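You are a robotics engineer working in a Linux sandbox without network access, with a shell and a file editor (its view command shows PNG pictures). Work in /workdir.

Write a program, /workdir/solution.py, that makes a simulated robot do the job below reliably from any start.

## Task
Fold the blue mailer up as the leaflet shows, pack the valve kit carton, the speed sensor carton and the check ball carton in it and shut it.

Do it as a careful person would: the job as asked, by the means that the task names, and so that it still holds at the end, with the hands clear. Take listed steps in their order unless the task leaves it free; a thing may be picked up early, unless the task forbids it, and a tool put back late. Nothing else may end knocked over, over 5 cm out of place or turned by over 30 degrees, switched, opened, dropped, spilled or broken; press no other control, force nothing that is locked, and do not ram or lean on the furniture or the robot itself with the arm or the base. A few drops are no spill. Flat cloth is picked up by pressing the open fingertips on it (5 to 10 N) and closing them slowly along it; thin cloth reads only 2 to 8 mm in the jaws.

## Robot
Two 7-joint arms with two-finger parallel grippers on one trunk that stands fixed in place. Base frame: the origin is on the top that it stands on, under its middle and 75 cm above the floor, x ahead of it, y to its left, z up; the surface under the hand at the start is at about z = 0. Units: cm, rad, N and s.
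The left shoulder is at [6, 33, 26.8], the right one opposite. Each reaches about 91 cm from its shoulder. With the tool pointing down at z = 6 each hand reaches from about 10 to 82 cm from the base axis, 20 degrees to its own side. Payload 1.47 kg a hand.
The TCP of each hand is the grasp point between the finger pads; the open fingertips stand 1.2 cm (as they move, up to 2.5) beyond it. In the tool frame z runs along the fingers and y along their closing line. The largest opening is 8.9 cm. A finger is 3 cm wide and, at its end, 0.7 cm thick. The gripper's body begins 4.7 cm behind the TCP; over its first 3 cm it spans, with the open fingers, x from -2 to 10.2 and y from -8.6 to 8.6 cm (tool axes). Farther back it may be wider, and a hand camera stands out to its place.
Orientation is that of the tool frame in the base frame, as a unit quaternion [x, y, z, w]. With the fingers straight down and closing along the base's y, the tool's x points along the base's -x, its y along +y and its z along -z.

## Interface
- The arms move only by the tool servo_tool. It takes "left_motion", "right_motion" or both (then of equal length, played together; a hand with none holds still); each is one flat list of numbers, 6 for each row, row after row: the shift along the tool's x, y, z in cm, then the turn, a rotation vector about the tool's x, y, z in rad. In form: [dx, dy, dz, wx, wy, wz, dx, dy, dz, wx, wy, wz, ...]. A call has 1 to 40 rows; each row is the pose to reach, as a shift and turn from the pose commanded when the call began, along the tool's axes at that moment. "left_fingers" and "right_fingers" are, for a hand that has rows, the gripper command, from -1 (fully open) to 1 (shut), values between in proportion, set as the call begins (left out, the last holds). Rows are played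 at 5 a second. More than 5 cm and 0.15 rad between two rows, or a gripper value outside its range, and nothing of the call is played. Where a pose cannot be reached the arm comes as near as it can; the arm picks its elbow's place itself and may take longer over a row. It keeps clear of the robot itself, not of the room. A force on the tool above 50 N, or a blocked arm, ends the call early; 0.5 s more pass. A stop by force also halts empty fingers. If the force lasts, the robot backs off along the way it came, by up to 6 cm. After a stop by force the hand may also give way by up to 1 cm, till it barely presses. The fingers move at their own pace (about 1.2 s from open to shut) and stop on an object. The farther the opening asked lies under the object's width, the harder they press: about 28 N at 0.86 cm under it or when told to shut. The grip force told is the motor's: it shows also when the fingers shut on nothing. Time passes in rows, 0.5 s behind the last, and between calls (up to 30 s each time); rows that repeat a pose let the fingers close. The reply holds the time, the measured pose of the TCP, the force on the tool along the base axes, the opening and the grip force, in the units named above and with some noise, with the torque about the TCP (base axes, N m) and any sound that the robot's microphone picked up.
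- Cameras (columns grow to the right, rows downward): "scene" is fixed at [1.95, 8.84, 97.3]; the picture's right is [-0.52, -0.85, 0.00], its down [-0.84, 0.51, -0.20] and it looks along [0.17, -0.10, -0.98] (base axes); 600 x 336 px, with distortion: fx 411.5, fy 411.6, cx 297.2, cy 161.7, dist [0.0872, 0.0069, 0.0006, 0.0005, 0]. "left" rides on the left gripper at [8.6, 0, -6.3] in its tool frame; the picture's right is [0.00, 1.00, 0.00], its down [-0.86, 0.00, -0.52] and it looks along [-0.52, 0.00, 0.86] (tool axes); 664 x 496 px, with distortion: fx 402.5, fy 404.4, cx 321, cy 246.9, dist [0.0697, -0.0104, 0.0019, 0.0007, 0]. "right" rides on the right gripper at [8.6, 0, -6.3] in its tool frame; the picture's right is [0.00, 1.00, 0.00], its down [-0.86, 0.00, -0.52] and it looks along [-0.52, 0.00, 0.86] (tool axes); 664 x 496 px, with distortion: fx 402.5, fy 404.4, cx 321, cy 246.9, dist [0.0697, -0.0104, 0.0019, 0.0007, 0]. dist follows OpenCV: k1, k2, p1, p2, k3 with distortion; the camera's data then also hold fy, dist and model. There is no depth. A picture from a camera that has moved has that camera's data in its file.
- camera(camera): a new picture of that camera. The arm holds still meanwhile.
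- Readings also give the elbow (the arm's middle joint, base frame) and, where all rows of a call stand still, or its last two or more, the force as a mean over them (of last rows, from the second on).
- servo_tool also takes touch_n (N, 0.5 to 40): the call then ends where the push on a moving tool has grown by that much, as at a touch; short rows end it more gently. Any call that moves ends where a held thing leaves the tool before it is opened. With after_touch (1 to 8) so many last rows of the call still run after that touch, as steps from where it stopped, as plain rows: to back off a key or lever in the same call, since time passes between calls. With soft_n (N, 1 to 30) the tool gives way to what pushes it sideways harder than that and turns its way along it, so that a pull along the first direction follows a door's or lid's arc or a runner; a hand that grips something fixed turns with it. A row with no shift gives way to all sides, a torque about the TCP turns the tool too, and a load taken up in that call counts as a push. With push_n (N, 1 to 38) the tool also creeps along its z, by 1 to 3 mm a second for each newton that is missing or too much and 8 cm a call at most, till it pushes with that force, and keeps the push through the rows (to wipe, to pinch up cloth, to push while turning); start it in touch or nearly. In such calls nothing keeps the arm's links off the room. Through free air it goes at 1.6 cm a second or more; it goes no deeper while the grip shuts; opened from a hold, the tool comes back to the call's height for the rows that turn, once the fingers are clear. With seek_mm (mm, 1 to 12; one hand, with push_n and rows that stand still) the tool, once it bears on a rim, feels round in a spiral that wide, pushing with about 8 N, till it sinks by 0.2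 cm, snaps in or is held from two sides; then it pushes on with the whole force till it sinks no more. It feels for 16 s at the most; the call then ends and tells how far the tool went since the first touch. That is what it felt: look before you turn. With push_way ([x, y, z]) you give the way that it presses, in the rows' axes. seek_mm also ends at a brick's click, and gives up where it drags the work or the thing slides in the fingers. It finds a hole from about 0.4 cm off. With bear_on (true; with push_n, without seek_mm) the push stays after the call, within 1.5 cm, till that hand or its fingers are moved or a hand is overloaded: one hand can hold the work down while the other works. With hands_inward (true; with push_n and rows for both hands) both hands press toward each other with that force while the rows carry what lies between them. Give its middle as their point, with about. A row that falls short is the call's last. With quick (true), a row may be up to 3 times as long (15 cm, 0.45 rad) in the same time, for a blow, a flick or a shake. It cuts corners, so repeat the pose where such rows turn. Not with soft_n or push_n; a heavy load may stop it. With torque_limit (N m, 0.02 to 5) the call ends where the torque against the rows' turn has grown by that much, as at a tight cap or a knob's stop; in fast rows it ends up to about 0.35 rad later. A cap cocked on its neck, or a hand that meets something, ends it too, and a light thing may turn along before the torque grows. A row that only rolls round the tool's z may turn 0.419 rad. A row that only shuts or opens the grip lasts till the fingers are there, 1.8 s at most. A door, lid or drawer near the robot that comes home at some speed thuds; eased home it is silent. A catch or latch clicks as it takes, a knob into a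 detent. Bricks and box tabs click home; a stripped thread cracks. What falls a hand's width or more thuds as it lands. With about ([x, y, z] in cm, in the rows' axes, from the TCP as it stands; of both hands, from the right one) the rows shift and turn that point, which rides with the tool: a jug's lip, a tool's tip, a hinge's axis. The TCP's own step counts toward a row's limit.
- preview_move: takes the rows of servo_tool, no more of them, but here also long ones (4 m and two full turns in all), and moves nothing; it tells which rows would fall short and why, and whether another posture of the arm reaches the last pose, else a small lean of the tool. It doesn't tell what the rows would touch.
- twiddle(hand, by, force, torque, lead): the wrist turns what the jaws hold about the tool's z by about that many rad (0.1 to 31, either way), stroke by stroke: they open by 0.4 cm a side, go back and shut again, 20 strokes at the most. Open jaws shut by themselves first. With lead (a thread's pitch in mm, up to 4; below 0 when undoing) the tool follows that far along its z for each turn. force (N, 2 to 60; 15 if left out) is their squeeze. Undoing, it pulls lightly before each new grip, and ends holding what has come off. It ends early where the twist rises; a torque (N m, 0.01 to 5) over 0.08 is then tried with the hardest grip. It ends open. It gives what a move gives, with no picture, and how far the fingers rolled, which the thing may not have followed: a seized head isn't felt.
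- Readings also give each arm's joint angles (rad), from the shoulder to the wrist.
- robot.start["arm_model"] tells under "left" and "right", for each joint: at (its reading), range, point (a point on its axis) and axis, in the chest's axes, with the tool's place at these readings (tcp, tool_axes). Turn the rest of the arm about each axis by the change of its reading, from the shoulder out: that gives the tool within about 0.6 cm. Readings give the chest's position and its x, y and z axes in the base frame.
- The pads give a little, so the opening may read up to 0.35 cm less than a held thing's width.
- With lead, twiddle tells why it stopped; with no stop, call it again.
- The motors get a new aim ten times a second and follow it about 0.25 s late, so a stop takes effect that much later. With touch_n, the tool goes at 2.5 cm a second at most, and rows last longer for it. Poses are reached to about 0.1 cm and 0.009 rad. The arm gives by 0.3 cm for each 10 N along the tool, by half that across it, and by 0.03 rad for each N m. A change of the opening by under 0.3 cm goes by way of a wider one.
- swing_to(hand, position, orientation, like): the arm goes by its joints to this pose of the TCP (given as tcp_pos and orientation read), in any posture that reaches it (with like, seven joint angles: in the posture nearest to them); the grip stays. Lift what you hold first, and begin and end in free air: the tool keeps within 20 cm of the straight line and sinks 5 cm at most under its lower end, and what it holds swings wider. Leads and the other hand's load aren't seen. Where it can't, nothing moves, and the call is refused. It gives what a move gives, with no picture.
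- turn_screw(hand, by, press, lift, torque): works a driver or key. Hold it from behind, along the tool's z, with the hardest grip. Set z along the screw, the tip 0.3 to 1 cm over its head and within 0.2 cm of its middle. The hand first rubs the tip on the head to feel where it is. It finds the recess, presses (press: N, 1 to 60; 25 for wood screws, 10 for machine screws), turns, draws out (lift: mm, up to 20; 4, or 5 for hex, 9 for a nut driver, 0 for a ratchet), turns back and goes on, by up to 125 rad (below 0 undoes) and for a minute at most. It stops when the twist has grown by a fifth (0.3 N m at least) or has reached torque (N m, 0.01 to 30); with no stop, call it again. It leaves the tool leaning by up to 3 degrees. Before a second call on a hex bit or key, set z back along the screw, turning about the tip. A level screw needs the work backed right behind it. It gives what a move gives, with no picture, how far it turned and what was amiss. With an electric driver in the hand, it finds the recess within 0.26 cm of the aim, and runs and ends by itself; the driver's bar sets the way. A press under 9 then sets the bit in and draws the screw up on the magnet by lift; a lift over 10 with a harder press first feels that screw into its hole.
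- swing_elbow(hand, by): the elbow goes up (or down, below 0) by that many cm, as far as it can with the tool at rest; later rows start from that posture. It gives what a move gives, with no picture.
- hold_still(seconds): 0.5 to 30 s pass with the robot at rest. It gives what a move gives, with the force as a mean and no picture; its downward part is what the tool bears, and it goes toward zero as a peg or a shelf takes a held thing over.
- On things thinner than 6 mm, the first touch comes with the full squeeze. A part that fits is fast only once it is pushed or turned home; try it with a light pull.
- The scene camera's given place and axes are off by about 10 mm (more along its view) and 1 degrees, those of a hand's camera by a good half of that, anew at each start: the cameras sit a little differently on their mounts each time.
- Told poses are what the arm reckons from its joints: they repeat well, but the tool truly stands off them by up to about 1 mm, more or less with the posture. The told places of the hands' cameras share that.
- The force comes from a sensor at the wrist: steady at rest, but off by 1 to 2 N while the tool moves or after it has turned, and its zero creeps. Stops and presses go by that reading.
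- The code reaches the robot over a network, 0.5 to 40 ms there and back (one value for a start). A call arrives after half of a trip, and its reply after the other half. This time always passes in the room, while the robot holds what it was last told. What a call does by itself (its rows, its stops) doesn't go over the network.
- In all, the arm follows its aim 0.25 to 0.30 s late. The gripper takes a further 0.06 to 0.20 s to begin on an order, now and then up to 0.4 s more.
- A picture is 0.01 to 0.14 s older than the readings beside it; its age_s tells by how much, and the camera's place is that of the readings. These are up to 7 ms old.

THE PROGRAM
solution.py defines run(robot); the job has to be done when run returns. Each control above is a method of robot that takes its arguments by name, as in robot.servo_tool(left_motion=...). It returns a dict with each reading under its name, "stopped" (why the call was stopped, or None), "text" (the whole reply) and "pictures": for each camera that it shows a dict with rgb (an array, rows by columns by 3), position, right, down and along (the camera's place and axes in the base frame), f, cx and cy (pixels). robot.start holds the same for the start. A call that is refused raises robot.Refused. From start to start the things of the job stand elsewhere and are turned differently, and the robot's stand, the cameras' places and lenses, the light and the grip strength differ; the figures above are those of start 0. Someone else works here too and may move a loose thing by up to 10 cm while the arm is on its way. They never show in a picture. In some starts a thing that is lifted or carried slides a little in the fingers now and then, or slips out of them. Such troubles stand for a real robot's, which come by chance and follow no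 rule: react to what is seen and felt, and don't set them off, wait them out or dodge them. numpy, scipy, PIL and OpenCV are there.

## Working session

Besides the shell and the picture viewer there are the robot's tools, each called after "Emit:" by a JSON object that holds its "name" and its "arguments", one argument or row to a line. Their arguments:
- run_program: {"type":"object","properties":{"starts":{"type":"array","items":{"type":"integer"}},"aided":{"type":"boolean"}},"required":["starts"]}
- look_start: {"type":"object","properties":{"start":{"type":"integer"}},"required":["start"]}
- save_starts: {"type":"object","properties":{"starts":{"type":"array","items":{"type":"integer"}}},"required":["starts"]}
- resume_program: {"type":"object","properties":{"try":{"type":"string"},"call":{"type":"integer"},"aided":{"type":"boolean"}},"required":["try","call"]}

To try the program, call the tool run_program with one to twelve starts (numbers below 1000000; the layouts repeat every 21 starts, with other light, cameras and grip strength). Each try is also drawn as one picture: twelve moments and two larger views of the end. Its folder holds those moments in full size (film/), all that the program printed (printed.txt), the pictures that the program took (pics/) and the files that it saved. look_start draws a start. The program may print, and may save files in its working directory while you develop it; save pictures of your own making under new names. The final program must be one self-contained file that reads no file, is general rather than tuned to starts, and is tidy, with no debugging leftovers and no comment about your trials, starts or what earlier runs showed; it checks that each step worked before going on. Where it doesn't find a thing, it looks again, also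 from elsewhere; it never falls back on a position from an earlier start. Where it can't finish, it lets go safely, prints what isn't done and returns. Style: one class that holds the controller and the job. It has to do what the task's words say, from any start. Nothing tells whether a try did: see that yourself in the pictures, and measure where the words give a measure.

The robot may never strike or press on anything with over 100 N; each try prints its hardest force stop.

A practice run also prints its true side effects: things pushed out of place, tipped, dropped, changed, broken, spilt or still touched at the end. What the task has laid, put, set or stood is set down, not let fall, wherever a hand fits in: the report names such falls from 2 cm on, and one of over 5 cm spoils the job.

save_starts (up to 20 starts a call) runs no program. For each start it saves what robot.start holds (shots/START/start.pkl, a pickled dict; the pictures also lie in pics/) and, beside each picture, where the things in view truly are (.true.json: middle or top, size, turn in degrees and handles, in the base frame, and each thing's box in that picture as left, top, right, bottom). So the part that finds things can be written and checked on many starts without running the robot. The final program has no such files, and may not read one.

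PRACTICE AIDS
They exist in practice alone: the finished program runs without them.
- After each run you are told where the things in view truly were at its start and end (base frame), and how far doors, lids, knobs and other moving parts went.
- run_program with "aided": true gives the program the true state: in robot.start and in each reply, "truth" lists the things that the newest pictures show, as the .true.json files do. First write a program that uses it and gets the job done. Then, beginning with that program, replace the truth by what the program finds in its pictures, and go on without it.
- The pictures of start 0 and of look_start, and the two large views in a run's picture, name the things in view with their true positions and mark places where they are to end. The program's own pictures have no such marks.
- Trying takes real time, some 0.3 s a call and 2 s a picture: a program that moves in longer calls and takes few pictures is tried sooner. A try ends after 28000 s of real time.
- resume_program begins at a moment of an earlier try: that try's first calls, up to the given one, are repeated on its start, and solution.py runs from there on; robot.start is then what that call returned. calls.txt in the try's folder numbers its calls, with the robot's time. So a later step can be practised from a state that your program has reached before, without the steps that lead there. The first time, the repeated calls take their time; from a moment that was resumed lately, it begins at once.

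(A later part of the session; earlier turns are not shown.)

```bash
cd /workdir && wc -l src/*.py && cat src/a_head.py src/b_move.py
```

```text
  149 src/a_head.py
  211 src/b_move.py
  344 src/c_see.py
  261 src/d_cartons.py
  618 src/e_fold.py
 1583 total
"""Fold the blue mailer, pack the three cartons in it and shut it.

Lengths are in cm and angles in degrees. The mailer's frame lies on the table under the
middle of its base, with u towards the lid, v to the left and z up.
"""
import itertools
import re

import cv2
import numpy as np
from scipy.optimize import least_squares
from scipy.spatial import cKDTree
from scipy.spatial.transform import Rotation

SIDE = {'left': 1, 'right': -1}
OTHER = {'left': 'right', 'right': 'left'}
SHOULDER = {'left': (6., 33.), 'right': (6., -33.)}
WIDE = 8.89                                     # largest opening of the fingers
HALF_CARD = .15
LEAFLET = 38.5                                  # the leaflet stands beyond this x and leans back
WORK_WIDTH = 29.5                               # the mailer is worked on within this y to either side
CARRY_HEIGHT = 2.5                              # a carried carton just clears the others
OVER_WALL = 9.3                                 # it clears the tray's wall even if it has slid in the fingers
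WING_ROOM = 6.9                                 # the lid's wings come down beyond this v
LID_GAP = 5.7                                   # opening of the fingers that hold lid and flap between them
GRASPS = 15                                     # how often the hands go for a carton before they give up
ATTEMPTS = 3                                    # how often a step is begun before the job is given up
CARTONS = {'valve kit': (7.2, 3.6, 1.7), 'speed sensor': (6.6, 3.8, 1.8), 'check ball': (4.8, 3.4, 1.6)}


def vec(*values):
    return np.array(values, float)


def turn(x, y, z):
    """Rotation matrix of a rotation vector in degrees."""
    return cv2.Rodrigues(np.radians(vec(x, y, z)))[0]


def polar(angle):
    return np.cos(np.radians(angle)), np.sin(np.radians(angle))


def bearing(x, y):
    return np.degrees(np.arctan2(y, x))


def wrap(angle):
    return (angle + 180) % 360 - 180


def tool(camera, lean=0., towards=0.):
    """Fingers down with the camera on the given bearing; the gripper's body leans towards another."""
    c, s = polar(towards)
    return turn(-s * lean, c * lean, 0) @ turn(0, 0, camera) @ np.diag([1., -1., -1.])


def fingertip(gap):
    """The point between the fingertips in the tool frame: they swing forward as they shut."""
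    return vec(0, 0, np.sqrt(5.5 ** 2 - (3.5465 - (WIDE - gap) / 2) ** 2) - 3.004)


def blank_panels():
    """Panels of the flat blank, parents first: parent, point on the crease, way outwards, outline."""
    def whole(half):
        return half + [(u, -v) for u, v in reversed(half)]

    ear = [(5.68, 9), (5.68, 14), (9.9, 14), (11.35, 11.55), (11.5, 9)]
    wing = [(11.85, 8.2), (12.15, 9.3), (12.9, 10.75), (14, 11.9), (15, 12.7),
            (16.35, 13.6), (19.55, 13.6), (21.5, 8.2)]
    panels = {
        'base': (None, (0, 0), (0, 0), whole([(-5.4, 9.3), (5.4, 9.3)])),
        'front': ('base', (-5.4, 0), (-1, 0), whole([(-5.4, 9.15), (-11.8, 9.15), (-11.8, 1.2), (-11.1, .6)])),
        'back': ('base', (5.4, 0), (1, 0), whole([(5.4, 9.15), (11.7, 9.15)])),
        'lid': ('back', (11.7, 0), (1, 0), whole([(11.7, 8.2), (22.16, 8.2)])),
        'flap': ('lid', (22.16, 0), (1, 0), whole([(22.16, 7.8), (25.8, 7.8), (26.8, 7.5), (27.5, 6.8), (27.83, 5.7)]))}
    for side, s in SIDE.items():
        for name, parent, outline in (
                ('front ear', 'front', [(-u, v) for u, v in ear]),
                ('back ear', 'back', ear),
                ('wing', 'lid', wing),
                ('outer', 'base', [(-5.6, 9.3), (-5.6, 15.64), (5.6, 15.64), (5.6, 9.3)]),
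                ('strip', side + ' outer', [(-5.2, 15.64), (-5.17, 16.32), (5.17, 16.32), (5.2, 15.64)]),
                ('inner', side + ' strip', [(-5.17, 16.32), (-4.88, 22.38), (4.88, 22.38), (5.17, 16.32)])):
            panels[f'{side} {name}'] = (parent, (0, s * outline[0][1]), (0, s), [(u, s * v) for u, v in outline])
    return panels


def blank_map(panels):
    """The flat blank at 1 mm a pixel, indexed by u and v: each pixel holds its panel's number, or -1."""
    labels = np.full((600, 600), -1, np.int32)
    for k, (_, _, _, outline) in enumerate(panels.values()):
        cv2.fillPoly(labels, [np.round(np.array(outline)[:, ::-1] * 10 + 300).astype(np.int32)], k)
    return labels


def blank_rim(panels):
    """Points along the cut edges and creases: panel, place, way outwards and whether it is a crease."""
    def on_crease(name, point):
        parent, crease, out, outline = panels[name]
        along = np.array(outline) @ (out[1], -out[0])
        return (parent is not None and abs((point - crease) @ out) < .2
                and along.min() < point @ (out[1], -out[0]) < along.max())

    rim = []
    for k, (name, (_, _, _, outline)) in enumerate(panels.items()):
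        corners = np.array(outline, float)
        sense = np.sign(cv2.contourArea(corners.astype(np.float32), oriented=True))
        children = [child for child in panels if panels[child][0] == name]
        for a, b in zip(corners, np.roll(corners, -1, 0)):
            length = np.linalg.norm(b - a)
            out = sense * vec(b[1] - a[1], a[0] - b[0], 0) / length
            count = max(1, round(length / .55))
            for point in a + np.outer(np.arange(count) + .5, b - a) / count:
                if not any(on_crease(child, point) for child in children):
                    rim.append((k, vec(*point, 0), out, on_crease(name, point)))
    return [np.array(column) for column in zip(*rim)]


PANELS = blank_panels()
PANEL_MAP = blank_map(PANELS)
RIM_PANEL, RIM_POINT, RIM_OUT, RIM_CREASE = blank_rim(PANELS)
CREASES = list(PANELS)[1:]
SIDEWAYS = {hand: tool(90 * s) for hand, s in SIDE.items()}     # fingers close along u, camera outwards
FORWARD = tool(180, 6, 180)                                     # fingers close along v, camera off the lid
PACKING = tool(180, 8, 180)                                     # the same, leaning clear of the upright lid
# The left hand's x, y, z and camera bearing for looking the table over; the right hand mirrors them.
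SURVEY = ((35, 24, 32, 0), (26, 17, 28, 90), (30, 36, 28, -70), (24, 14, 16, 20), (28, 16, 18, -150))
MOUNT = {hand: [f'{hand} camera {k}' for k in range(6)] for hand in SIDE}     # a camera's shift and turn


class MailerJob:
    """The two arms' controller, their cameras and the steps of the job. A step that fails raises RuntimeError."""

    def __init__(self, robot):
        self.robot = robot
        self.last = robot.start
        self.aim = {hand: self.pose(hand) for hand in SIDE}
        self.strained = set()                   # hands whose commanded pose is only known roughly, after a push
        self.holder = {}                        # the hand that holds the work down, with its height and force
        self.heard = ''                         # the sounds since this was last cleared
        # The mailer's place, the angle of each crease, and how each hand camera sits off its told place.
        self.state = dict.fromkeys(['x', 'y', 'yaw', *CREASES, *MOUNT['left'], *MOUNT['right']], 0.)
        self.locked = set()                     # the panels of finished side walls
        self.cartons = {}                       # per name: place, bearing and size as it lies
        self.packed = []
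        self.failed_grasps = []
        self.flap_grip = 0.                     # the v at which the left hand pinches the flap

    # ---------------------------------------------------------------- moving

    def pose(self, hand):
        return vec(*self.last[hand + '_tcp_pos']), Rotation.from_quat(self.last[hand + '_orientation']).as_matrix()

    def gap(self, hand):
        return self.last[hand + '_finger_gap']

    def load(self, hand):
        return np.linalg.norm(self.last[hand + '_ft_force'])

    def tip_height(self, hand):
        point, axes = self.pose(hand)
        return (point + axes @ fingertip(self.gap(hand)))[2]

    def frame(self):
        return vec(self.state['x'], self.state['y'], 0), turn(0, 0, self.state['yaw'])

    def at(self, point, axes, gap=0., finger=0):
        """The pose for a point and tool axes in the mailer's frame. The point is that between the
        fingertips, or with finger = 1 or -1 the tip of the pad on that side of the tool's y."""
        origin, frame = self.frame()
        return origin + frame @ (vec(*point) - axes @ (fingertip(gap) + (0, finger * gap / 2, 0))), frame @ axes

    def local(self, point):
        origin, frame = self.frame()
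        return (point - origin) @ frame

    def moved(self, hand, shift):
        """The commanded pose, shifted along the mailer's axes."""
        return self.aim[hand][0] + self.frame()[1] @ vec(*shift), self.aim[hand][1]

    def path(self, hand, poses, step):
        """Rows from the commanded pose through the given ones."""
        rows = [self.aim[hand]]
        for end, end_axes in poses:
            start, axes = rows[-1]
            twist = Rotation.from_matrix(axes.T @ end_axes).as_rotvec(degrees=True)
            count = max(1, int(np.ceil(max(np.linalg.norm(end - start) / step, np.linalg.norm(twist) / 7))))
            rows += [(start + (end - start) * k / count, axes @ turn(*twist * k / count)) for k in range(1, count + 1)]
        return rows[1:]

    def motion(self, hand, rows):
        start, axes = self.aim[hand]
        return [float(value) for point, row_axes in rows
                for value in (*axes.T @ (point - start), *Rotation.from_matrix(axes.T @ row_axes).as_rotvec())]

    def note_aim(self, hand, row, stop, pushed):
        """Keep track of the commanded pose, from which the rows count. A stop or a push shifts it off the
        last row by an amount that only shows once the hand is free of load."""
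        point, axes = self.pose(hand)
        free, moved = self.load(hand) < 5.5, any(row[0] != self.aim[hand][0])
        missed = moved and np.linalg.norm(point - row[0]) > .25
        known = not (stop or pushed or free and (hand in self.strained or missed))
        twist = Rotation.from_matrix(row[1].T @ axes).as_rotvec(degrees=True)
        share = 1 if 'now the measured' in stop or free and np.linalg.norm(twist) > 3 else .3 if free and moved else 0
        self.aim[hand] = row[0] if known else point, row[1] @ turn(*share * twist)
        if stop or pushed:
            self.strained.add(hand)
        elif free:
            self.strained.discard(hand)

    def play(self, paths, gaps=None, holding=False, **options):
        """Play rows for one hand or both, going on past any that is just out of reach.
        Returns whether a touch, or the loss of what is held, ended them."""
        count = max(map(len, paths.values()))
        paths = {hand: rows + rows[-1:] * (count - len(rows)) for hand, rows in paths.items()}
        fingers = {hand + '_fingers': float(1 - 2 * gap / WIDE) for hand, gap in (gaps or {}).items()}
        motions = {hand + '_motion': self.motion(hand, rows[:40]) for hand, rows in paths.items()}
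        self.last = self.robot.servo_tool(**motions, **fingers, **options)
        self.holder = {hand: hold for hand, hold in self.holder.items() if hand not in paths}
        self.heard += ' '.join(re.findall(r'heard: .*', self.last['text']))
        stop, short = self.last['stopped'] or '', ' '.join(re.findall(r'out of reach.*', self.last['text']))
        row = re.search(r'row (\d+)', stop or short)
        done = min(count, int(row.group(1)) if row else 40)
        for hand, rows in paths.items():
            self.note_aim(hand, rows[done - 1], stop, 'push_n' in options)
        lost = 'left the tool' in stop
        if self.bear_again(stop) or lost and not holding:
            done -= 1
        elif lost or stop and 'touch_n' in options:
            return True
        elif stop:
            raise RuntimeError(stop)
        if done == count:
            if short and any(np.linalg.norm(self.pose(hand)[0] - rows[-1][0]) > 1.5 for hand, rows in paths.items()):
                raise RuntimeError(short)
            return False
        rest = {hand: self.path(hand, rows[done:], 4.5) for hand, rows in paths.items()}
        return self.play(rest, holding=holding, **options)

    def go(self, hand, *poses, step=2., gap=None, **options):
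        return self.play({hand: self.path(hand, poses, step)}, None if gap is None else {hand: gap}, **options)

    def by(self, hand, *shift, **options):
        return self.go(hand, self.moved(hand, shift), **options)

    def grip(self, hand, gap, rows=4):
        """Set the fingers and tell the opening that they come to."""
        self.play({hand: [self.aim[hand]] * rows}, {hand: gap})
        return self.gap(hand)

    def push(self, hand, force, way, rows, **options):
        way = self.aim[hand][1].T @ self.frame()[1] @ vec(*way)
        self.play({hand: [self.aim[hand]] * rows}, push_n=force, push_way=[float(w) for w in way], **options)

    def lift(self, hand, height, **options):
        return self.by(hand, 0, 0, height, **options)

    def arc(self, hand, start, end):
        """Poses that lead round the hand's own shoulder, so that its camera never turns past that side."""
        def unfold(pose):
            point, axes = pose
            offset = point[:2] - SHOULDER[hand]
            heading = bearing(*offset)
            x, y, z = turn(0, 0, -heading) @ -axes[:, 2]
            lean, towards = bearing(z, np.hypot(x, y)), bearing(x, y)
            camera = bearing(*(tool(0, lean, towards).T @ turn(0, 0, -heading) @ axes)[0, :2])
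            return vec(np.linalg.norm(offset), heading, point[2], camera, *lean * vec(*polar(towards)))

        def fold(reach, heading, z, camera, x, y):
            point = vec(*(SHOULDER[hand] + reach * vec(*polar(heading))), z)
            return point, turn(0, 0, heading) @ tool(camera, np.hypot(x, y), bearing(x, y))

        a, b = unfold(start), unfold(end)
        count = int(1 + max(np.linalg.norm(end[0] - start[0]) / 2.8, (abs(b[1] - a[1]) + abs(b[3] - a[3])) / 6.5))
        return [fold(*(a + (b - a) * k / count)) for k in range(1, count + 1)]

    def travel(self, hand, pose, **options):
        return self.go(hand, *self.arc(hand, self.aim[hand], pose), step=3.5, **options)

    def travel_both(self, poses, gap=None):
        paths = {hand: self.path(hand, self.arc(hand, self.aim[hand], pose), 3.5) for hand, pose in poses.items()}
        self.play(paths, None if gap is None else dict.fromkeys(poses, gap))

    def settle_posture(self, hand):
        """Bring the arm, from wherever it starts, into the elbow-up posture in which it works."""
        point, axes = self.aim[hand]
        if point[0] > 32:
            y, height = SIDE[hand] * max(16, SIDE[hand] * point[1]), max(point[2], 30)
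            self.go(hand, (vec(*point[:2], height), axes), (vec(32, y, height), axes), step=3, gap=0)
        self.last = self.robot.swing_to(
            hand=hand, position=[32., 24. * SIDE[hand], 32.], like=[.3, -.75, 0., 2.5, 0., 1.4, .3],
            orientation=[float(q) for q in Rotation.from_matrix(tool(0)).as_quat()])
        self.aim[hand] = self.pose(hand)

    def swing_home(self, hand):
        self.travel(hand, (vec(31, 30 * SIDE[hand], 32), tool(0)))
        self.settle_posture(hand)

    def outermost_first(self):
        return sorted(SIDE, key=lambda hand: -SIDE[hand] * self.aim[hand][0][1])

    def unwind(self, hand):
        """Swing a free arm back if its shoulder has flipped over, which leaves the third joint near its stop."""
        if abs(self.last[hand + '_joint angles'][2]) > 2.1:
            point, axes = self.aim[hand]
            above = vec(*point[:2], max(point[2], 30)), axes
            self.go(hand, above, step=3)
            self.swing_home(hand)
            self.travel(hand, above)
            self.go(hand, (point, axes), step=3)

    def trace(self, hand, points, axes, opening=0., **options):
        """Take the fingertips through points in the mailer's frame."""
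        return self.go(hand, *(self.at(point, axes, opening) for point in points), **options)

    def hold_down(self, hand, point, axes, gap, force, height=0.):
        """Press the card on the table with the fingertips, till the hand is next moved."""
        self.trace(hand, [(*point, height + 6), (*point, height + 1.5)], axes, gap, gap=gap)
        if not self.lift(hand, -1.8, step=.15, touch_n=3):
            raise RuntimeError('there is nothing to hold down')
        self.bear(hand, force)

    def bear(self, hand, force):
        height = self.pose(hand)[0][2]
        self.push(hand, force, (0, 0, -1), 8, bear_on=True)
        self.holder = {hand: (height, force)}

    def bear_again(self, stop):
        """If this stop came from the hand that holds the work down, ease it and let it press anew, more lightly."""
        for hand, (height, force) in self.holder.items():
            if f'({hand} hand)' in stop and force > 14:
                self.aim[hand] = self.pose(hand)
                self.lift(hand, height - self.aim[hand][0][2])
                self.bear(hand, .8 * force)
                return True
        return False

    def pinch(self, hand, low=.12, high=.6):
        """Shut the fingers and tell whether they have card of the expected thickness."""
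        try:
            return low < self.grip(hand, 0, 6) < high
        except RuntimeError:
            return False

    def slide(self, hand, x, y, yaw=0.):
        """Slide the mailer that the hand grips to a place."""
        point, axes = self.aim[hand]
        there = vec(x, y, 0) + turn(0, 0, yaw) @ self.local(point), turn(0, 0, yaw - self.state['yaw']) @ axes
        halfway = (point + there[0]) / 2, turn(0, 0, (yaw - self.state['yaw']) / 2) @ axes
        self.go(hand, halfway, there, step=1.2)
        self.state.update(x=x, y=y, yaw=yaw)

    def pivot(self, hand, point, axis, angles):
        """Turn the hand about a line in the mailer's frame, through angles counted from its pose."""
        origin, frame = self.frame()
        centre, (start, axes) = origin + frame @ vec(*point), self.aim[hand]
        turns = [turn(*frame @ vec(*axis) * angle) for angle in angles]
        self.go(hand, *((centre + each @ (start - centre), each @ axes) for each in turns), step=3)
```

```bash
cd /workdir && cat src/e_fold.py
```

```text
    # ---------------------------------------------------------------- the flat blank

    def survey(self):
        """Find the blank and the cartons, from as many places as it takes."""
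        for hand in self.outermost_first():
            self.settle_posture(hand)
        views, found = [], False
        for x, y, z, camera in SURVEY * 2:
            self.travel_both({hand: (vec(x, y * s, z), tool(camera * s)) for hand, s in SIDE.items()}, gap=0)
            views += [self.picture(hand) for hand in SIDE]
            if len(views) > 2:
                found = found or self.calibrate(views[-4:])
                if found and self.note_cartons(views) == set(CARTONS):
                    return
        raise RuntimeError('the mailer or a carton is not to be found')

    def clear_table(self):
        for _ in range(7):
            if not self.in_the_way():
                return
            self.park(self.in_the_way()[0])
        raise RuntimeError('a carton stays in the way')

    def carry_blank(self, x, y):
        """Slide the blank, held by its flap's two edges between the hands, to where its end can be worked on."""
        def both(v, z):
            return {hand: self.at((24.2, s * v, z), SIDEWAYS[hand]) for hand, s in SIDE.items()}

        def move(v, z, step):
            self.play({hand: self.path(hand, [pose], step) for hand, pose in both(v, z).items()})

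        self.travel_both({hand: (point - (4, 0, 0), axes) for hand, (point, axes) in both(13, 17).items()}, gap=0)
        if not self.locate([self.picture(hand) for hand in SIDE], {}):
            raise RuntimeError('the blank is not to be found')
        move(10.6, 6, 3)
        move(10.6, .6, 2)
        for hand in SIDE:
            self.by(hand, 0, 0, -1.2, step=.08, touch_n=2)
            self.lift(hand, .13)
        self.play({hand: self.path(hand, [self.moved(hand, (0, -1.55 * s, 0))], .3) for hand, s in SIDE.items()})
        grips = {hand: self.local(self.aim[hand][0]) for hand in SIDE}
        paths = {hand: [] for hand in SIDE}
        start = vec(self.state['x'], self.state['y'], self.state['yaw'])
        drawn_back = vec(min(x, start[0]), *start[1:])
        for a, b in ((start, drawn_back), (drawn_back, vec(x, y, 0))):
            for place in np.linspace(a, b, int(np.linalg.norm((b - a) * (1, 1, .5)) + 2))[1:]:
                frame = turn(0, 0, place[2])
                for hand in SIDE:
                    paths[hand].append((vec(*place[:2], 0) + frame @ grips[hand], frame @ SIDEWAYS[hand]))
        try:
            self.play(paths)
        except RuntimeError as trouble:
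            print(f'The blank was not slid all the way: {trouble}')
        left, right = self.aim['left'][0], self.aim['right'][0]
        yaw = bearing(*(left - right)[:2]) - 90
        centre = (left + right)[:2] / 2 - 24.2 * vec(*polar(yaw))
        self.state.update(x=centre[0], y=centre[1], yaw=yaw)
        move(10.4, .4, 1)
        move(12, 14, 3)

    def lay_out_blank(self):
        """Bring the blank to its working place and calibrate the cameras on it there."""
        for _ in range(3):
            self.clear_table()
            self.carry_blank(8, 5)
            views = []
            for x, z, camera in ((24, 17, -150), (28, 20, 0), (24, 19, 90)):
                self.travel_both({hand: (vec(x, 5 + 13 * s, z), tool(camera * s)) for hand, s in SIDE.items()})
                views += [self.picture(hand) for hand in SIDE]
            if not self.calibrate(views) and not self.locate(views[-2:], {}):
                self.survey()
            self.note_cartons(views)
            off = vec(self.state['x'] - 8, self.state['y'] - 5, self.state['yaw'])
            if all(abs(off) < (1.2, 2.5, 5)):
                self.clear_table()
                return
        raise RuntimeError('the blank could not be brought to its working place')

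    def raise_flap(self):
        """Lift the flap by its edge with the left hand's outer pad: a flat flap first part of the way, after
        which it stays up enough to get under it. Returns whether the edge stayed on the pad."""
        axes, length, flat = tool(90, 2.5, 0), 5.6, self.state['flap'] < 6
        self.go('left', *(self.at((28.4, 4.2, z), axes, WIDE, 1) for z in (8, .9)), gap=WIDE)
        self.lift('left', -1.5, step=.15, touch_n=2)
        if flat:
            self.push('left', 9, (-1, 0, 0), 6)
        else:
            self.by('left', -.8, 0, 0)
        (start, turned), frame = self.aim['left'], self.frame()[1]

        def pad(u, z):
            return start + frame @ vec(u, 0, z), turned

        def edge(angle, rest, press):
            (c, s), (c0, s0) = polar(angle), polar(rest)
            return pad((length - press) * c - length * c0, max(0, (length - press) * min(s, .84) - length * s0))

        if flat:
            angles = (1.5, 3, *range(5, 24, 2), 26, 29, 32, 36)
            self.go('left', *(edge(angle, 0, np.interp(angle, (0, 4, 36), (0, .22, .5))) for angle in angles))
            if self.load('left') < 4:
                return False
            self.go('left', pad(-.2, 3.3), pad(1, 3.3), pad(1, 1.5), pad(1, .4), step=3)
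        self.go('left', pad(.4, .05), *(edge(angle, 7, .4) for angle in (7, 9, 12, 16, 20, 25, *range(30, 90, 6), 88)))
        return True

    def take_flap(self):
        """Raise the flap while the right hand holds the lid down, and pinch it upright."""
        for _ in range(6):
            for hand, point in (('right', (15.5, -9, 14)), ('left', (21, 12, 14))):
                self.travel(hand, self.at(point, SIDEWAYS[hand]))
                self.unwind(hand)
            self.look('left', creases={'flap': (0, 60)})
            self.hold_down('right', (15.5, -2.6), tool(-90, 23, -90), 8, 26, .4)
            held = self.raise_flap()
            if held:
                self.trace('left', [(17.86, 4.2, 3), (17.86, 4.2, 2.5)], SIDEWAYS['left'], WIDE)
                closing = [(22.2 - gap / 2, 4.2, 1.3) for gap in (8, 6.5, 5, 3.5, 2, .5, 0)]
                self.trace('left', closing, SIDEWAYS['left'], gap=0)
                held = self.pinch('left', high=.9)
            self.go('right', self.moved('right', (0, 0, 1.5)), self.moved('right', (0, -3, 6)))
            if held:
                self.state['flap'] = 89.
                return
            self.grip('left', WIDE)
            self.lift('left', 9)
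            self.state['flap'] = 10.
        raise RuntimeError('the flap could not be lifted')

    def swing_lid(self, angles, base_angles=None):
        """Swing the flap in the left hand about the back wall's crease; with base_angles the base rises too."""
        v = self.local(self.aim['left'][0])[1] if not self.state['back'] else self.flap_grip
        self.flap_grip, poses = v, []
        for angle, base in zip(angles, base_angles or itertools.repeat(0)):
            axes = tool(90, np.interp(angle + base, (70, 115), (0, 15)), 180)
            u, z = 10.8 * vec(*polar(base)) + 16.85 * vec(*polar(angle + base))
            poses.append(self.at(vec(u - 5.4, v, z + HALF_CARD) - 1.15 * axes[:, 2], axes))
        self.go('left', *poses)
        self.state.update(back=angle - 1, lid=2., flap=88 - angle)

    def break_creases(self):
        """With the flap in hand, bend the back wall's crease, and the front wall's by lifting the base off it."""
        def bend_back_wall(angles):
            self.hold_down('right', (3, -20.3), tool(-90, 12, 0), 0, 15)
            self.swing_lid(angles)
            self.lift('right', 6)

        if self.gap('left') > 1:
            raise RuntimeError('the flap is no longer in hand')
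        right = SIDEWAYS['right']
        self.slide('left', 16, 4)
        self.look('right', (8, -12, 15), right)
        bend_back_wall([*range(5, 96, 5), *range(90, 44, -7)])
        self.slide('left', 25, 0)
        self.look('right', (-3, -16, 15), right)
        self.hold_down('right', (-8.4, -6), right, 0, 15)
        for bases in ([*range(5, 61, 5), *range(55, 29, -5)], range(25, -1, -5)):
            self.swing_lid([48 - base / 3 for base in bases], bases)
            if bases[-1]:
                self.lift('right', 8)
        self.state['front'] = 26.
        self.look('right', (-3, -16, 15), right, {'front': (0, 40)})
        if self.state['front'] < 14:
            raise RuntimeError('the front wall stays flat')
        self.slide('left', 24.6, 1)
        self.look('right')
        bend_back_wall([*range(55, 134, 6), *range(126, 59, -6)])
        self.slide('left', 23.6, 2, 12)     # turned, so that the right arm need not fold up to hold it
        self.hold_side_panel()
        self.grip('left', 4, 3)
        self.lift('left', 7)
        self.state.update(back=56., flap=5., lid=1.)

    # ---------------------------------------------------------------- the tray

    def hold_side_panel(self):
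        """Hold the blank down with the right hand's fingers far apart, so that it cannot turn."""
        if not self.holder:
            self.look('right', (-3, -16, 15), SIDEWAYS['right'])
            self.hold_down('right', (0, -20.3), SIDEWAYS['right'], 8, 26)

    def fold_front_wall(self):
        """Plough the front wall up and far over, so that it springs back to upright."""
        def wall(angle):
            (c, s), radius = polar(angle), np.interp(angle, (60, 100), (6.4, 5.8))
            height = min(radius * s - HALF_CARD * c, 6.4 * s - np.interp(angle, (50, 80, 110), (1.7, 1.2, 0)))
            return -6.9 - radius * c - HALF_CARD * s, -5, HALF_CARD + max(height, .5)

        axes = tool(0)
        self.hold_side_panel()
        self.trace('left', [(4, 10, 26), (-2, 15, 19)], SIDEWAYS['left'], step=3, gap=0)
        self.look('left', creases={'front': (10, 90), 'back': (40, 70)})
        for _ in range(3):
            self.go('left', self.at((-10, 3, 21), tool(45)), self.at((-12, -5, 16), axes), step=3)
            self.trace('left', [(-13.9, -5, 8), (-13.9, -5, wall(20)[2])], axes, step=3)
            self.trace('left', map(wall, range(20, 138, 6)), axes)
            self.trace('left', map(wall, np.arange(138, 175, 1.2)), axes, touch_n=33)
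            self.by('left', -.6, 0, 1.6)
            self.trace('left', [*map(wall, range(130, 79, -10)), (-9, -5, 12)], axes)
            self.state.update({'front': 89., 'left front ear': -27., 'right front ear': -27.})
            self.go('left', self.at((-7, 4, 19), tool(45)), step=3)
            self.look('left', (-2, 15, 19), SIDEWAYS['left'],
                      {'front': (20, 100), 'left front ear': (-50, 0), 'right front ear': (-50, 0)})
            if self.state['front'] > 74:
                return
        raise RuntimeError('the front wall does not stay up')

    def fold_back_wall(self):
        """Push lid and back wall far over, so that the wall springs back to upright."""
        def wall(angle, radius, lean):
            c, s = polar(angle)
            point = 6.1 + radius * c + HALF_CARD * s, -5, HALF_CARD + radius * s - HALF_CARD * c
            return self.at(point, tool(90, lean, 0))

        self.hold_side_panel()
        for tries_left in (2, 1, 0):
            self.trace('left', [(3, 10, 25), (20.3, -5, 25), (20.3, -5, 16.5)], tool(90, 5, 0), step=3, gap=0)
            self.go('left', wall(54, 20.5, 10), wall(68, 19, 15), wall(85, 18, 15), wall(100, 17, 15),
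                    wall(115, 16, 10), wall(130, 15, 5), wall(130, 10, 5), wall(130, 5.8, 5), wall(137, 5.8, 0))
            self.go('left', *(wall(angle, 5.8, 0) for angle in np.arange(138, 175, 1.2)), touch_n=33)
            self.by('left', .6, 0, 1.6)
            self.go('left', wall(132, 5.8, 5), wall(130, 15, 10), wall(115, 16, 15), wall(100, 17, 15),
                    wall(80, 18, 15), self.at((10, 1, 26), tool(90, 10, 0)), self.at((2, 14, 26), SIDEWAYS['left']))
            self.state.update({'back': 83., 'front': 85., 'left back ear': -13., 'right back ear': -13.})
            self.look('left', (-1, 17, 19), SIDEWAYS['left'],
                      {'back': (50, 100), 'left back ear': (-40, 0), 'right back ear': (-40, 0)})
            if self.state['back'] > 72 and (self.state['lid'] < 8 or not tries_left):
                self.lift('right', 11)
                return
        raise RuntimeError('the back wall does not stay up')

    def take_front_wall(self, hand):
        """Pinch the front wall near the hand's own end, to hold and move the mailer by."""
        s, opening = SIDE[hand], 3.5 if self.packed else 4.5
        for _ in range(3):
            self.look(hand, (-3, 13 * s, 15), SIDEWAYS[hand])
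            self.trace(hand, [(-5.7, 6.3 * s, 11), (-5.7, 6.3 * s, 7.5)], SIDEWAYS[hand], gap=opening, step=3)
            if self.trace(hand, [(-5.45, 6.3 * s, 2.5)], SIDEWAYS[hand], step=.5, touch_n=6):
                self.lift(hand, .4)
            if self.tip_height(hand) < 4.5 and self.pinch(hand):
                self.state['front'] = 90.
                return
            self.let_go(hand)
        raise RuntimeError('the front wall could not be gripped')

    def let_go(self, hand, outwards=0.):
        self.grip(hand, 3, 3)
        self.by(hand, -outwards, 0, 9)

    def fold_ear(self, hand, end, far):
        """Sweep an ear inwards with the shut fingers, to the angle far. end is 1 at the back, -1 at the front."""
        s = SIDE[hand]
        axes, height = (tool(90 * s, 34, 108 * s), 2.6) if end > 0 else (SIDEWAYS[hand], 3.2)

        def corner(u, v, z, axes=axes):
            return self.at(vec(u * end, v * s, z) + 1.5 * axes[:, 0], axes)

        def ear(angle):
            (c, n), radius = polar(angle), np.interp(angle, (0, 60, 110), (3.2, 3.6, 4.2))
            u = 5.4 - radius * n + HALF_CARD * c + .7 * np.clip(2 * c, -1, 1)
            return corner(u, 9 + radius * c + HALF_CARD * n, height)

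        if end > 0:
            way_in = [corner(8, 19, 10, SIDEWAYS[hand]), corner(10.5, 16, 5, tool(90 * s, 17, 85 * s)),
                      corner(10.5, 14, 3, tool(90 * s, 34, 95 * s))]
            way_out = [corner(1.5, 15, 5, tool(90 * s, 30, 85 * s)), corner(0, 18, 7, tool(90 * s, 15, 70 * s))]
        else:
            way_in, way_out = [corner(10.5, 11.6, 9)], [corner(1.5, 17, 9)]
        self.go(hand, *way_in, corner(10.5, 11.6, height), gap=0, step=3)
        self.go(hand, *map(ear, (*range(0, far, 10), far)), step=1)
        self.go(hand, ear(110), ear(90), corner(1.5, 13, 3.5), *way_out)

    def fold_ears(self, hand):
        """Fold the two ears on the hand's side while the other hand holds the front wall."""
        s, holder = SIDE[hand], OTHER[hand]
        if hand == 'right':
            self.let_go(hand)
        self.trace(hand, [(-2, 20 * s, 15)], SIDEWAYS[hand], step=3, gap=0)
        self.take_front_wall(holder)
        self.slide(holder, 25, -5 * s)
        self.look(hand, (-1, 17 * s, 14), SIDEWAYS[hand])
        for end, name, far in ((1, hand + ' back ear', 156), (-1, hand + ' front ear', 152)):
            for more in (0, 4, 8):
                self.fold_ear(hand, end, far + more)
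< truncated lines 285-324 >
...nd + ' outer': 88., hand + ' strip': 6., hand + ' inner': 6.})

    def tuck_side(self, hand):
        """Fold the inner wall over the ears and down, squeeze it home and press its tabs into their slots."""
        def at(out, z, gap=5.8):
            return self.side_pose(hand, out, z, gap)

        def over(angle):
            (c, s), (c2, s2) = polar(angle), polar(angle / 2)
            return at(10 - .68 * s2 - 4.6 * s + HALF_CARD * c, 6.5 + .68 * c2 + 4.6 * c + HALF_CARD * s)

        self.go(hand, *map(over, range(10, 91, 10)))
        self.go(hand, at(4.6, 6), at(4.4, 5.3), at(4.3, 4.5), step=.5)
        self.go(hand, at(5.05, 4.5, 4.3), gap=4.3)
        self.heard = ''
        for presses in (((0, 10), (0, 20)), ((2.2, 22), (-2.2, 22)), ((0, 28),)):
            self.grip(hand, 4.3, 2)
            self.go(hand, at(5.2, 2.6, 4.3), at(6, 1.5, 4.3), at(6.85, 1.2, 4.3), step=.5)
            self.go(hand, at(8.5, 1.2, 1), gap=0)
            self.pinch(hand)
            self.grip(hand, 3)
            self.go(hand, at(7.5, 8, 3))
            self.grip(hand, 0, 3)
            for u, force in presses:
                self.trace(hand, [(u, 8.9 * SIDE[hand], 7.4)], FORWARD)
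                self.lift(hand, -1.8, step=.2, touch_n=force)
                self.lift(hand, 1.5)
                if self.heard.count('click') > 1:
                    angles = {'outer': 90., 'strip': 82., 'inner': 98., 'front ear': 90., 'back ear': 90.}
                    self.state.update({f'{hand} {name}': angle for name, angle in angles.items()})
                    self.locked.update(f'{hand} {name}' for name in angles)
                    return
            self.go(hand, at(5.6, 8.5, 4.3), gap=4.3)
            self.grip(hand, 4.3, 2)
            self.go(hand, at(5.6, 5, 4.3), step=.5)
        raise RuntimeError(f'the tabs of the {hand} side wall did not click home')

    def fold_first_side(self):
        """The right side. Its inner wall only fits between front and back wall if both stand just short of upright."""
        if self.gap('left') > 1:
            self.take_front_wall('left')
        self.raise_side('right')
        self.grip('left', 2.5, 3)       # a new grip lets the mailer settle flat
        self.lift('left', .1)
        self.pinch('left')
        self.look_at_side('right', {'back': (60, 92)})
        front = np.clip(self.state['back'] + 1.5, 70, 77)
        self.pivot('left', (-5.4, 0, HALF_CARD), (0, -1, 0), np.linspace(0, 90 - front, 6)[1:])
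        self.let_go('left', 1.5)
        self.state['front'] = front
        self.trace('left', [(-1, 16, 17)], SIDEWAYS['left'], step=3)
        self.travel('left', self.at((0, 16, 17), FORWARD))
        self.look('left', (-2, 9, 14), FORWARD)
        self.trace('left', [(.05, 9, 9), (.05, 9, 1.9)], FORWARD, gap=5)
        if not self.pinch('left', high=.8):
            raise RuntimeError('the left ears could not be gripped')
        self.look('right')
        self.plough_side('right')
        # Pressed down, the two ears in the left hand pull their walls upright.
        height = self.tip_height('left') - 5 * np.radians(87.5 - front)
        for _ in range(2):      # the arm gives under the load
            self.lift('left', height - self.tip_height('left'), step=.15)
        self.state.update({'front': 87., 'back': 85., 'left front ear': 88., 'left back ear': 88.})
        self.locate([self.picture(hand) for hand in SIDE], {'front': (70, 92), 'back': (70, 92)})
        if min(self.state['front'], self.state['back']) < 79:
            self.state['right outer'] = 35.
            raise RuntimeError('front and back wall did not both come upright')
        self.tuck_side('right')

    def take_side_wall(self, hand, height):
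        """Pinch a finished side wall, to hold and move the mailer by."""
        for _ in range(3):
            self.go(hand, self.side_pose(hand, 7, 9, 4), gap=4)
            if not self.go(hand, self.side_pose(hand, 7, height, 4), step=.5, touch_n=8) and self.pinch(hand, .7, 1.25):
                return
            self.let_go(hand)
            self.look(hand, (-2, 9 * SIDE[hand], 14), FORWARD)
        raise RuntimeError(f'the {hand} side wall could not be gripped')

    def fold_second_side(self):
        """The left side, with the right hand holding the finished wall."""
        self.take_side_wall('right', 3)
        self.let_go('left')
        if 'left inner' not in self.locked:
            self.state.update({'left front ear': 78., 'left back ear': 74.})
            self.raise_side('left')
            self.look_at_side('left', {})
            self.plough_side('left')
            self.tuck_side('left')
        self.go('left', self.at((0, 12, 13), FORWARD), self.at((1, 24, 18), tool(180)), step=3)
        self.slide('right', 25, 0)
        self.let_go('right')
        self.look('right', (-2, -2, 14), PACKING)
        self.go('right', self.at((-2, -14, 14), PACKING), self.at((1.5, -22, 17), tool(180)), step=3)

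    # ---------------------------------------------------------------- the lid

    def on_lid(self, u):
        """Where the lid's middle line is now, as u and z, at this u of the flat blank."""
        return self.local(self.place(self.state, [list(PANELS).index('lid')], vec(u, 0, 0)[None])[0])[::2]

    def fold_wing(self, hand, waiting, rows):
        """Fold a wing over from the side while the other hand holds the tray. That hand then goes through the points
        in waiting, and the wing is squeezed flat on the lid for so many rows. The hand keeps hold."""
        s, holder = SIDE[hand], OTHER[hand]
        axes = tool(90 * s, 60, 90 * s)

        def at(u, v, gap=6.):
            return self.at((self.on_lid(17.3)[0] + u + gap / 2, s * (v + .75), 11), axes, gap)

        def wing(angle):
            c, n = polar(angle)
            return at(HALF_CARD * c - 3.2 * n + .35 + .35 * np.clip(4 * c, -1, 1), 8.2 + 3.2 * c + HALF_CARD * n)

        for _ in range(4):
            creases = {hand + ' wing': (0, 100)} if self.state[hand + ' wing'] else {'lid': (-6, 18)}
            self.take_front_wall(holder)
            self.slide(holder, 25, 0)
            self.trace(hand, [(-2, 17 * s, 20)], SIDEWAYS[hand], gap=0, step=3)
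            self.look(hand, (-2, 13 * s, 20), SIDEWAYS[hand], creases)
            self.trace(hand, [(-1, 20 * s, 20), (6, 22 * s, 16)], SIDEWAYS[hand], gap=6, step=3)
            self.go(hand, at(2.2, 16), at(2.2, 11.4))
            self.state.update(back=91., lid=np.clip(self.state['lid'] + 2, 2, 8))     # the sweep takes up their play
            self.go(hand, *map(wing, range(0, 91, 10)))
            self.state[hand + ' wing'] = 50.
            self.go(hand, *map(wing, (100, 110, 120)), at(-2.8, 5), step=.5)
            self.play({hand: [at(-2.4, 4.9, 2.6)] * 3}, {hand: 2.6})
            self.let_go(holder)
            self.trace(holder, waiting, SIDEWAYS[holder], 4.6, gap=4.6, step=3)
            self.play({hand: [at(-.45, 4.8, .6)] * rows}, {hand: 0})
            if .5 < self.gap(hand) < 1.1:
                self.state.update({hand + ' wing': 96., 'lid': self.state['lid'] - 2})
                return
            self.leave_wing(hand)
            self.trace(holder, waiting[::-1], SIDEWAYS[holder], 4.6, step=3)
            self.state[hand + ' wing'] = 20.
        raise RuntimeError(f'the {hand} wing could not be folded')

    def leave_wing(self, hand):
        s = SIDE[hand]
        self.grip(hand, 6)
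        self.go(hand, self.moved(hand, (-.5, 3 * s, 0)), self.moved(hand, (-1.5, 11 * s, 0)),
                self.at((0, 21 * s, 17), SIDEWAYS[hand]))

    def fold_wings_and_flap(self):
        """Fold both wings; then, while the right hand still holds its wing and the lid, the flap.
        The longer a wing is squeezed, the less it springs back: it is to end just past square."""
        def flap(angle):
            c, s = polar(angle)
            u = self.on_lid(20)[0] + 2.65 - 3.8 * s + HALF_CARD * c + .35 * np.clip(4 * c, -1, 1)
            return u, 0, 16.9 + 3.8 * c + HALF_CARD * s

        self.travel_both({hand: self.at((0, 20 * s, 18), SIDEWAYS[hand]) for hand, s in SIDE.items()})
        if self.state['left wing'] < 85:
            self.fold_wing('left', [(-3, -17, 14)], 9)
            self.leave_wing('left')
        self.fold_wing('right', [(-4, 8, 25), (10.5, 0, 25), (10.5, 0, 20.8)], 3)
        self.trace('left', map(flap, np.linspace(0, 105, 6)), SIDEWAYS['left'], 4.6, step=3)
        self.leave_wing('right')
        self.state.update(flap=100., lid=8.)
        self.look('right', (0, -22, 19), SIDEWAYS['right'], {'lid': (0, 20)})

    def lid_angle(self):
        """How far the lid has come down from upright."""
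        return self.state['lid'] + self.state['back'] - 90

    def on_lid_and_flap(self, angle, lean, gap=LID_GAP, flap=None):
        """The left hand's pose with one fingertip on the lid and the other bending the flap to a given angle."""
        behind = 5.1
        if flap:
            c, s = polar(angle - lean)
            behind = gap * s + (gap * c - .3) * np.tan(np.radians(flap - 90)) - HALF_CARD
        (c, s), radius = polar(angle), 10.46 - behind
        crease = np.interp(angle, (0, 20), (5.7, 5.35))
        point = crease - radius * s + HALF_CARD * c, 0, 6.45 + radius * c + HALF_CARD * s
        return self.at(point, tool(90, lean, 180), gap, 1)

    def tuck_flap(self, in_hand):
        """Bring the lid down with the flap held bent, till the flap's edge is inside the front wall.
        Returns whether lid and flap kept their place in the fingers."""
        lid = self.on_lid_and_flap
        if in_hand:
            self.go('left', *(lid(angle, 0, 4.6, 106) for angle in range(5, 36, 5)), step=1)
            self.go('left', *(lid(angle, 0, flap=110) for angle in (35, 35, 40)), gap=LID_GAP)
        else:
            angle = min(self.lid_angle(), 44)
            poses = [lid(angle, 0, flap=flap) for flap in np.linspace(max(self.state['flap'], 55), 110, 8)]
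            self.go('left', (poses[0][0] + (0, 0, 6), poses[0][1]), gap=LID_GAP, step=3)
            self.go('left', *poses, step=1)
        self.go('left', lid(44, 0, flap=115), step=.5)
        caught = self.go('left', *(lid(angle, angle - 45, flap=115) for angle in range(45, 64, 3)), step=.5, touch_n=7)
        return not caught and self.gap('left') < LID_GAP + .35

    def press_lid(self):
        """Push the lid down the rest of the way. Returns whether it came to lie on the walls."""
        poses = [self.on_lid_and_flap(angle, lean) for angle, lean in ((67, 13), (72, 7), (80, 0), (86, -8))]
        if self.tip_height('left') > 12:
            self.go('left', (poses[0][0] + (0, 0, 5), poses[0][1]), gap=LID_GAP, step=3)
        self.go('left', *poses, step=.5)
        for force in (8, 25):
            if self.lift('left', -1.5, step=.2, touch_n=force) and self.tip_height('left') < 7.1:
                return True
        return False

    def shut_lid(self):
        def look_at_lid():
            self.look('left', (-3, 11, 21), SIDEWAYS['left'], {'lid': (0, 92), 'flap': (30, 110)})

        if self.tip_height('left') > 18:
            look_at_lid()
        for _ in range(5):
            self.go('right', self.at((0, -14, 14), tool(-90, 16, -90), 6), step=3)
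            self.hold_down('right', (0, -10.35), tool(-90, 16, -90), 6, 15, 5.9)
            if self.lid_angle() > 65 or self.tuck_flap(in_hand=self.tip_height('left') < 18):
                home = self.press_lid()
                self.state.update(lid=90., flap=89., back=90.)
            else:
                home = False
                self.grip('left', WIDE)
                self.state.update(lid=28., flap=63., back=90.)
            self.go('left', self.moved('left', (0, 0, 3)), self.moved('left', (0, 2, 13)))
            self.go('right', self.moved('right', (0, 0, 2)), self.at((0, -22, 17), SIDEWAYS['right']))
            look_at_lid()
            if home and self.lid_angle() > 80:
                return
        raise RuntimeError('the lid does not go right down or does not stay there')

    # ---------------------------------------------------------------- the job

    def steps(self):
        return [
            ('find the things', self.survey),
            ('lay the blank out', self.lay_out_blank),
            ('lift the flap', self.take_flap),
            ('break the creases', self.break_creases),
            ('fold the front wall', self.fold_front_wall),
            ('fold the back wall', self.fold_back_wall),
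            ('fold the left ears', lambda: self.fold_ears('left')),
            ('fold the right ears', lambda: self.fold_ears('right')),
            ('fold the right side wall', self.fold_first_side),
            ('fold the left side wall', self.fold_second_side),
            ('pack the valve kit carton', lambda: self.pack('valve kit', 5.1)),
            ('pack the speed sensor carton', lambda: self.pack('speed sensor', -4.9)),
            ('pack the check ball carton', lambda: self.pack('check ball', .15)),
            ('fold the wings and the flap', self.fold_wings_and_flap),
            ('shut the lid', self.shut_lid)]

    def withdraw(self):
        """Let go of everything and take the hands clear, first back along their fingers and then up."""
        self.holder = {}
        for hand in ('right', 'left'):
            self.aim[hand] = point, axes = self.pose(hand)
            if self.gap(hand) < 7.5:
                self.grip(hand, max(3., self.gap(hand) + 1))
            back = point - 9 * axes[:, 2] * (point[2] < 20)
            self.go(hand, (back, axes), (vec(*back[:2], max(back[2], 28)), axes))

    def regroup(self, poses):
        """After a setback, set the arms right, look the mailer over and bring the hands back above these poses."""
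        self.withdraw()
        for hand in self.outermost_first():
            self.swing_home(hand)
            self.stand_by(hand)
        self.locate([self.picture(hand) for hand in SIDE], {})
        for hand, (point, axes) in poses.items():
            self.travel(hand, (vec(*point[:2], 28), axes))

    def attempt(self, name, step):
        """Do a step, beginning it anew after a setback. Returns whether it is done."""
        poses = dict(self.aim)
        for setbacks in range(ATTEMPTS):
            try:
                if setbacks:
                    self.regroup(poses)
                step()
                return True
            except Exception as trouble:
                print(f'Setback in the step "{name}": {trouble}')
        return False

    def run(self):
        steps = self.steps()
        while steps and self.attempt(*steps[0]):
            steps.pop(0)
        if steps:
            print(f'Not done: {", ".join(name for name, _ in steps)}.')
        for _ in range(ATTEMPTS):
            try:
                return self.withdraw()
            except (RuntimeError, self.robot.Refused) as trouble:
                print(f'The hands are not clear yet: {trouble}')


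def run(robot):
    MailerJob(robot).run()
```

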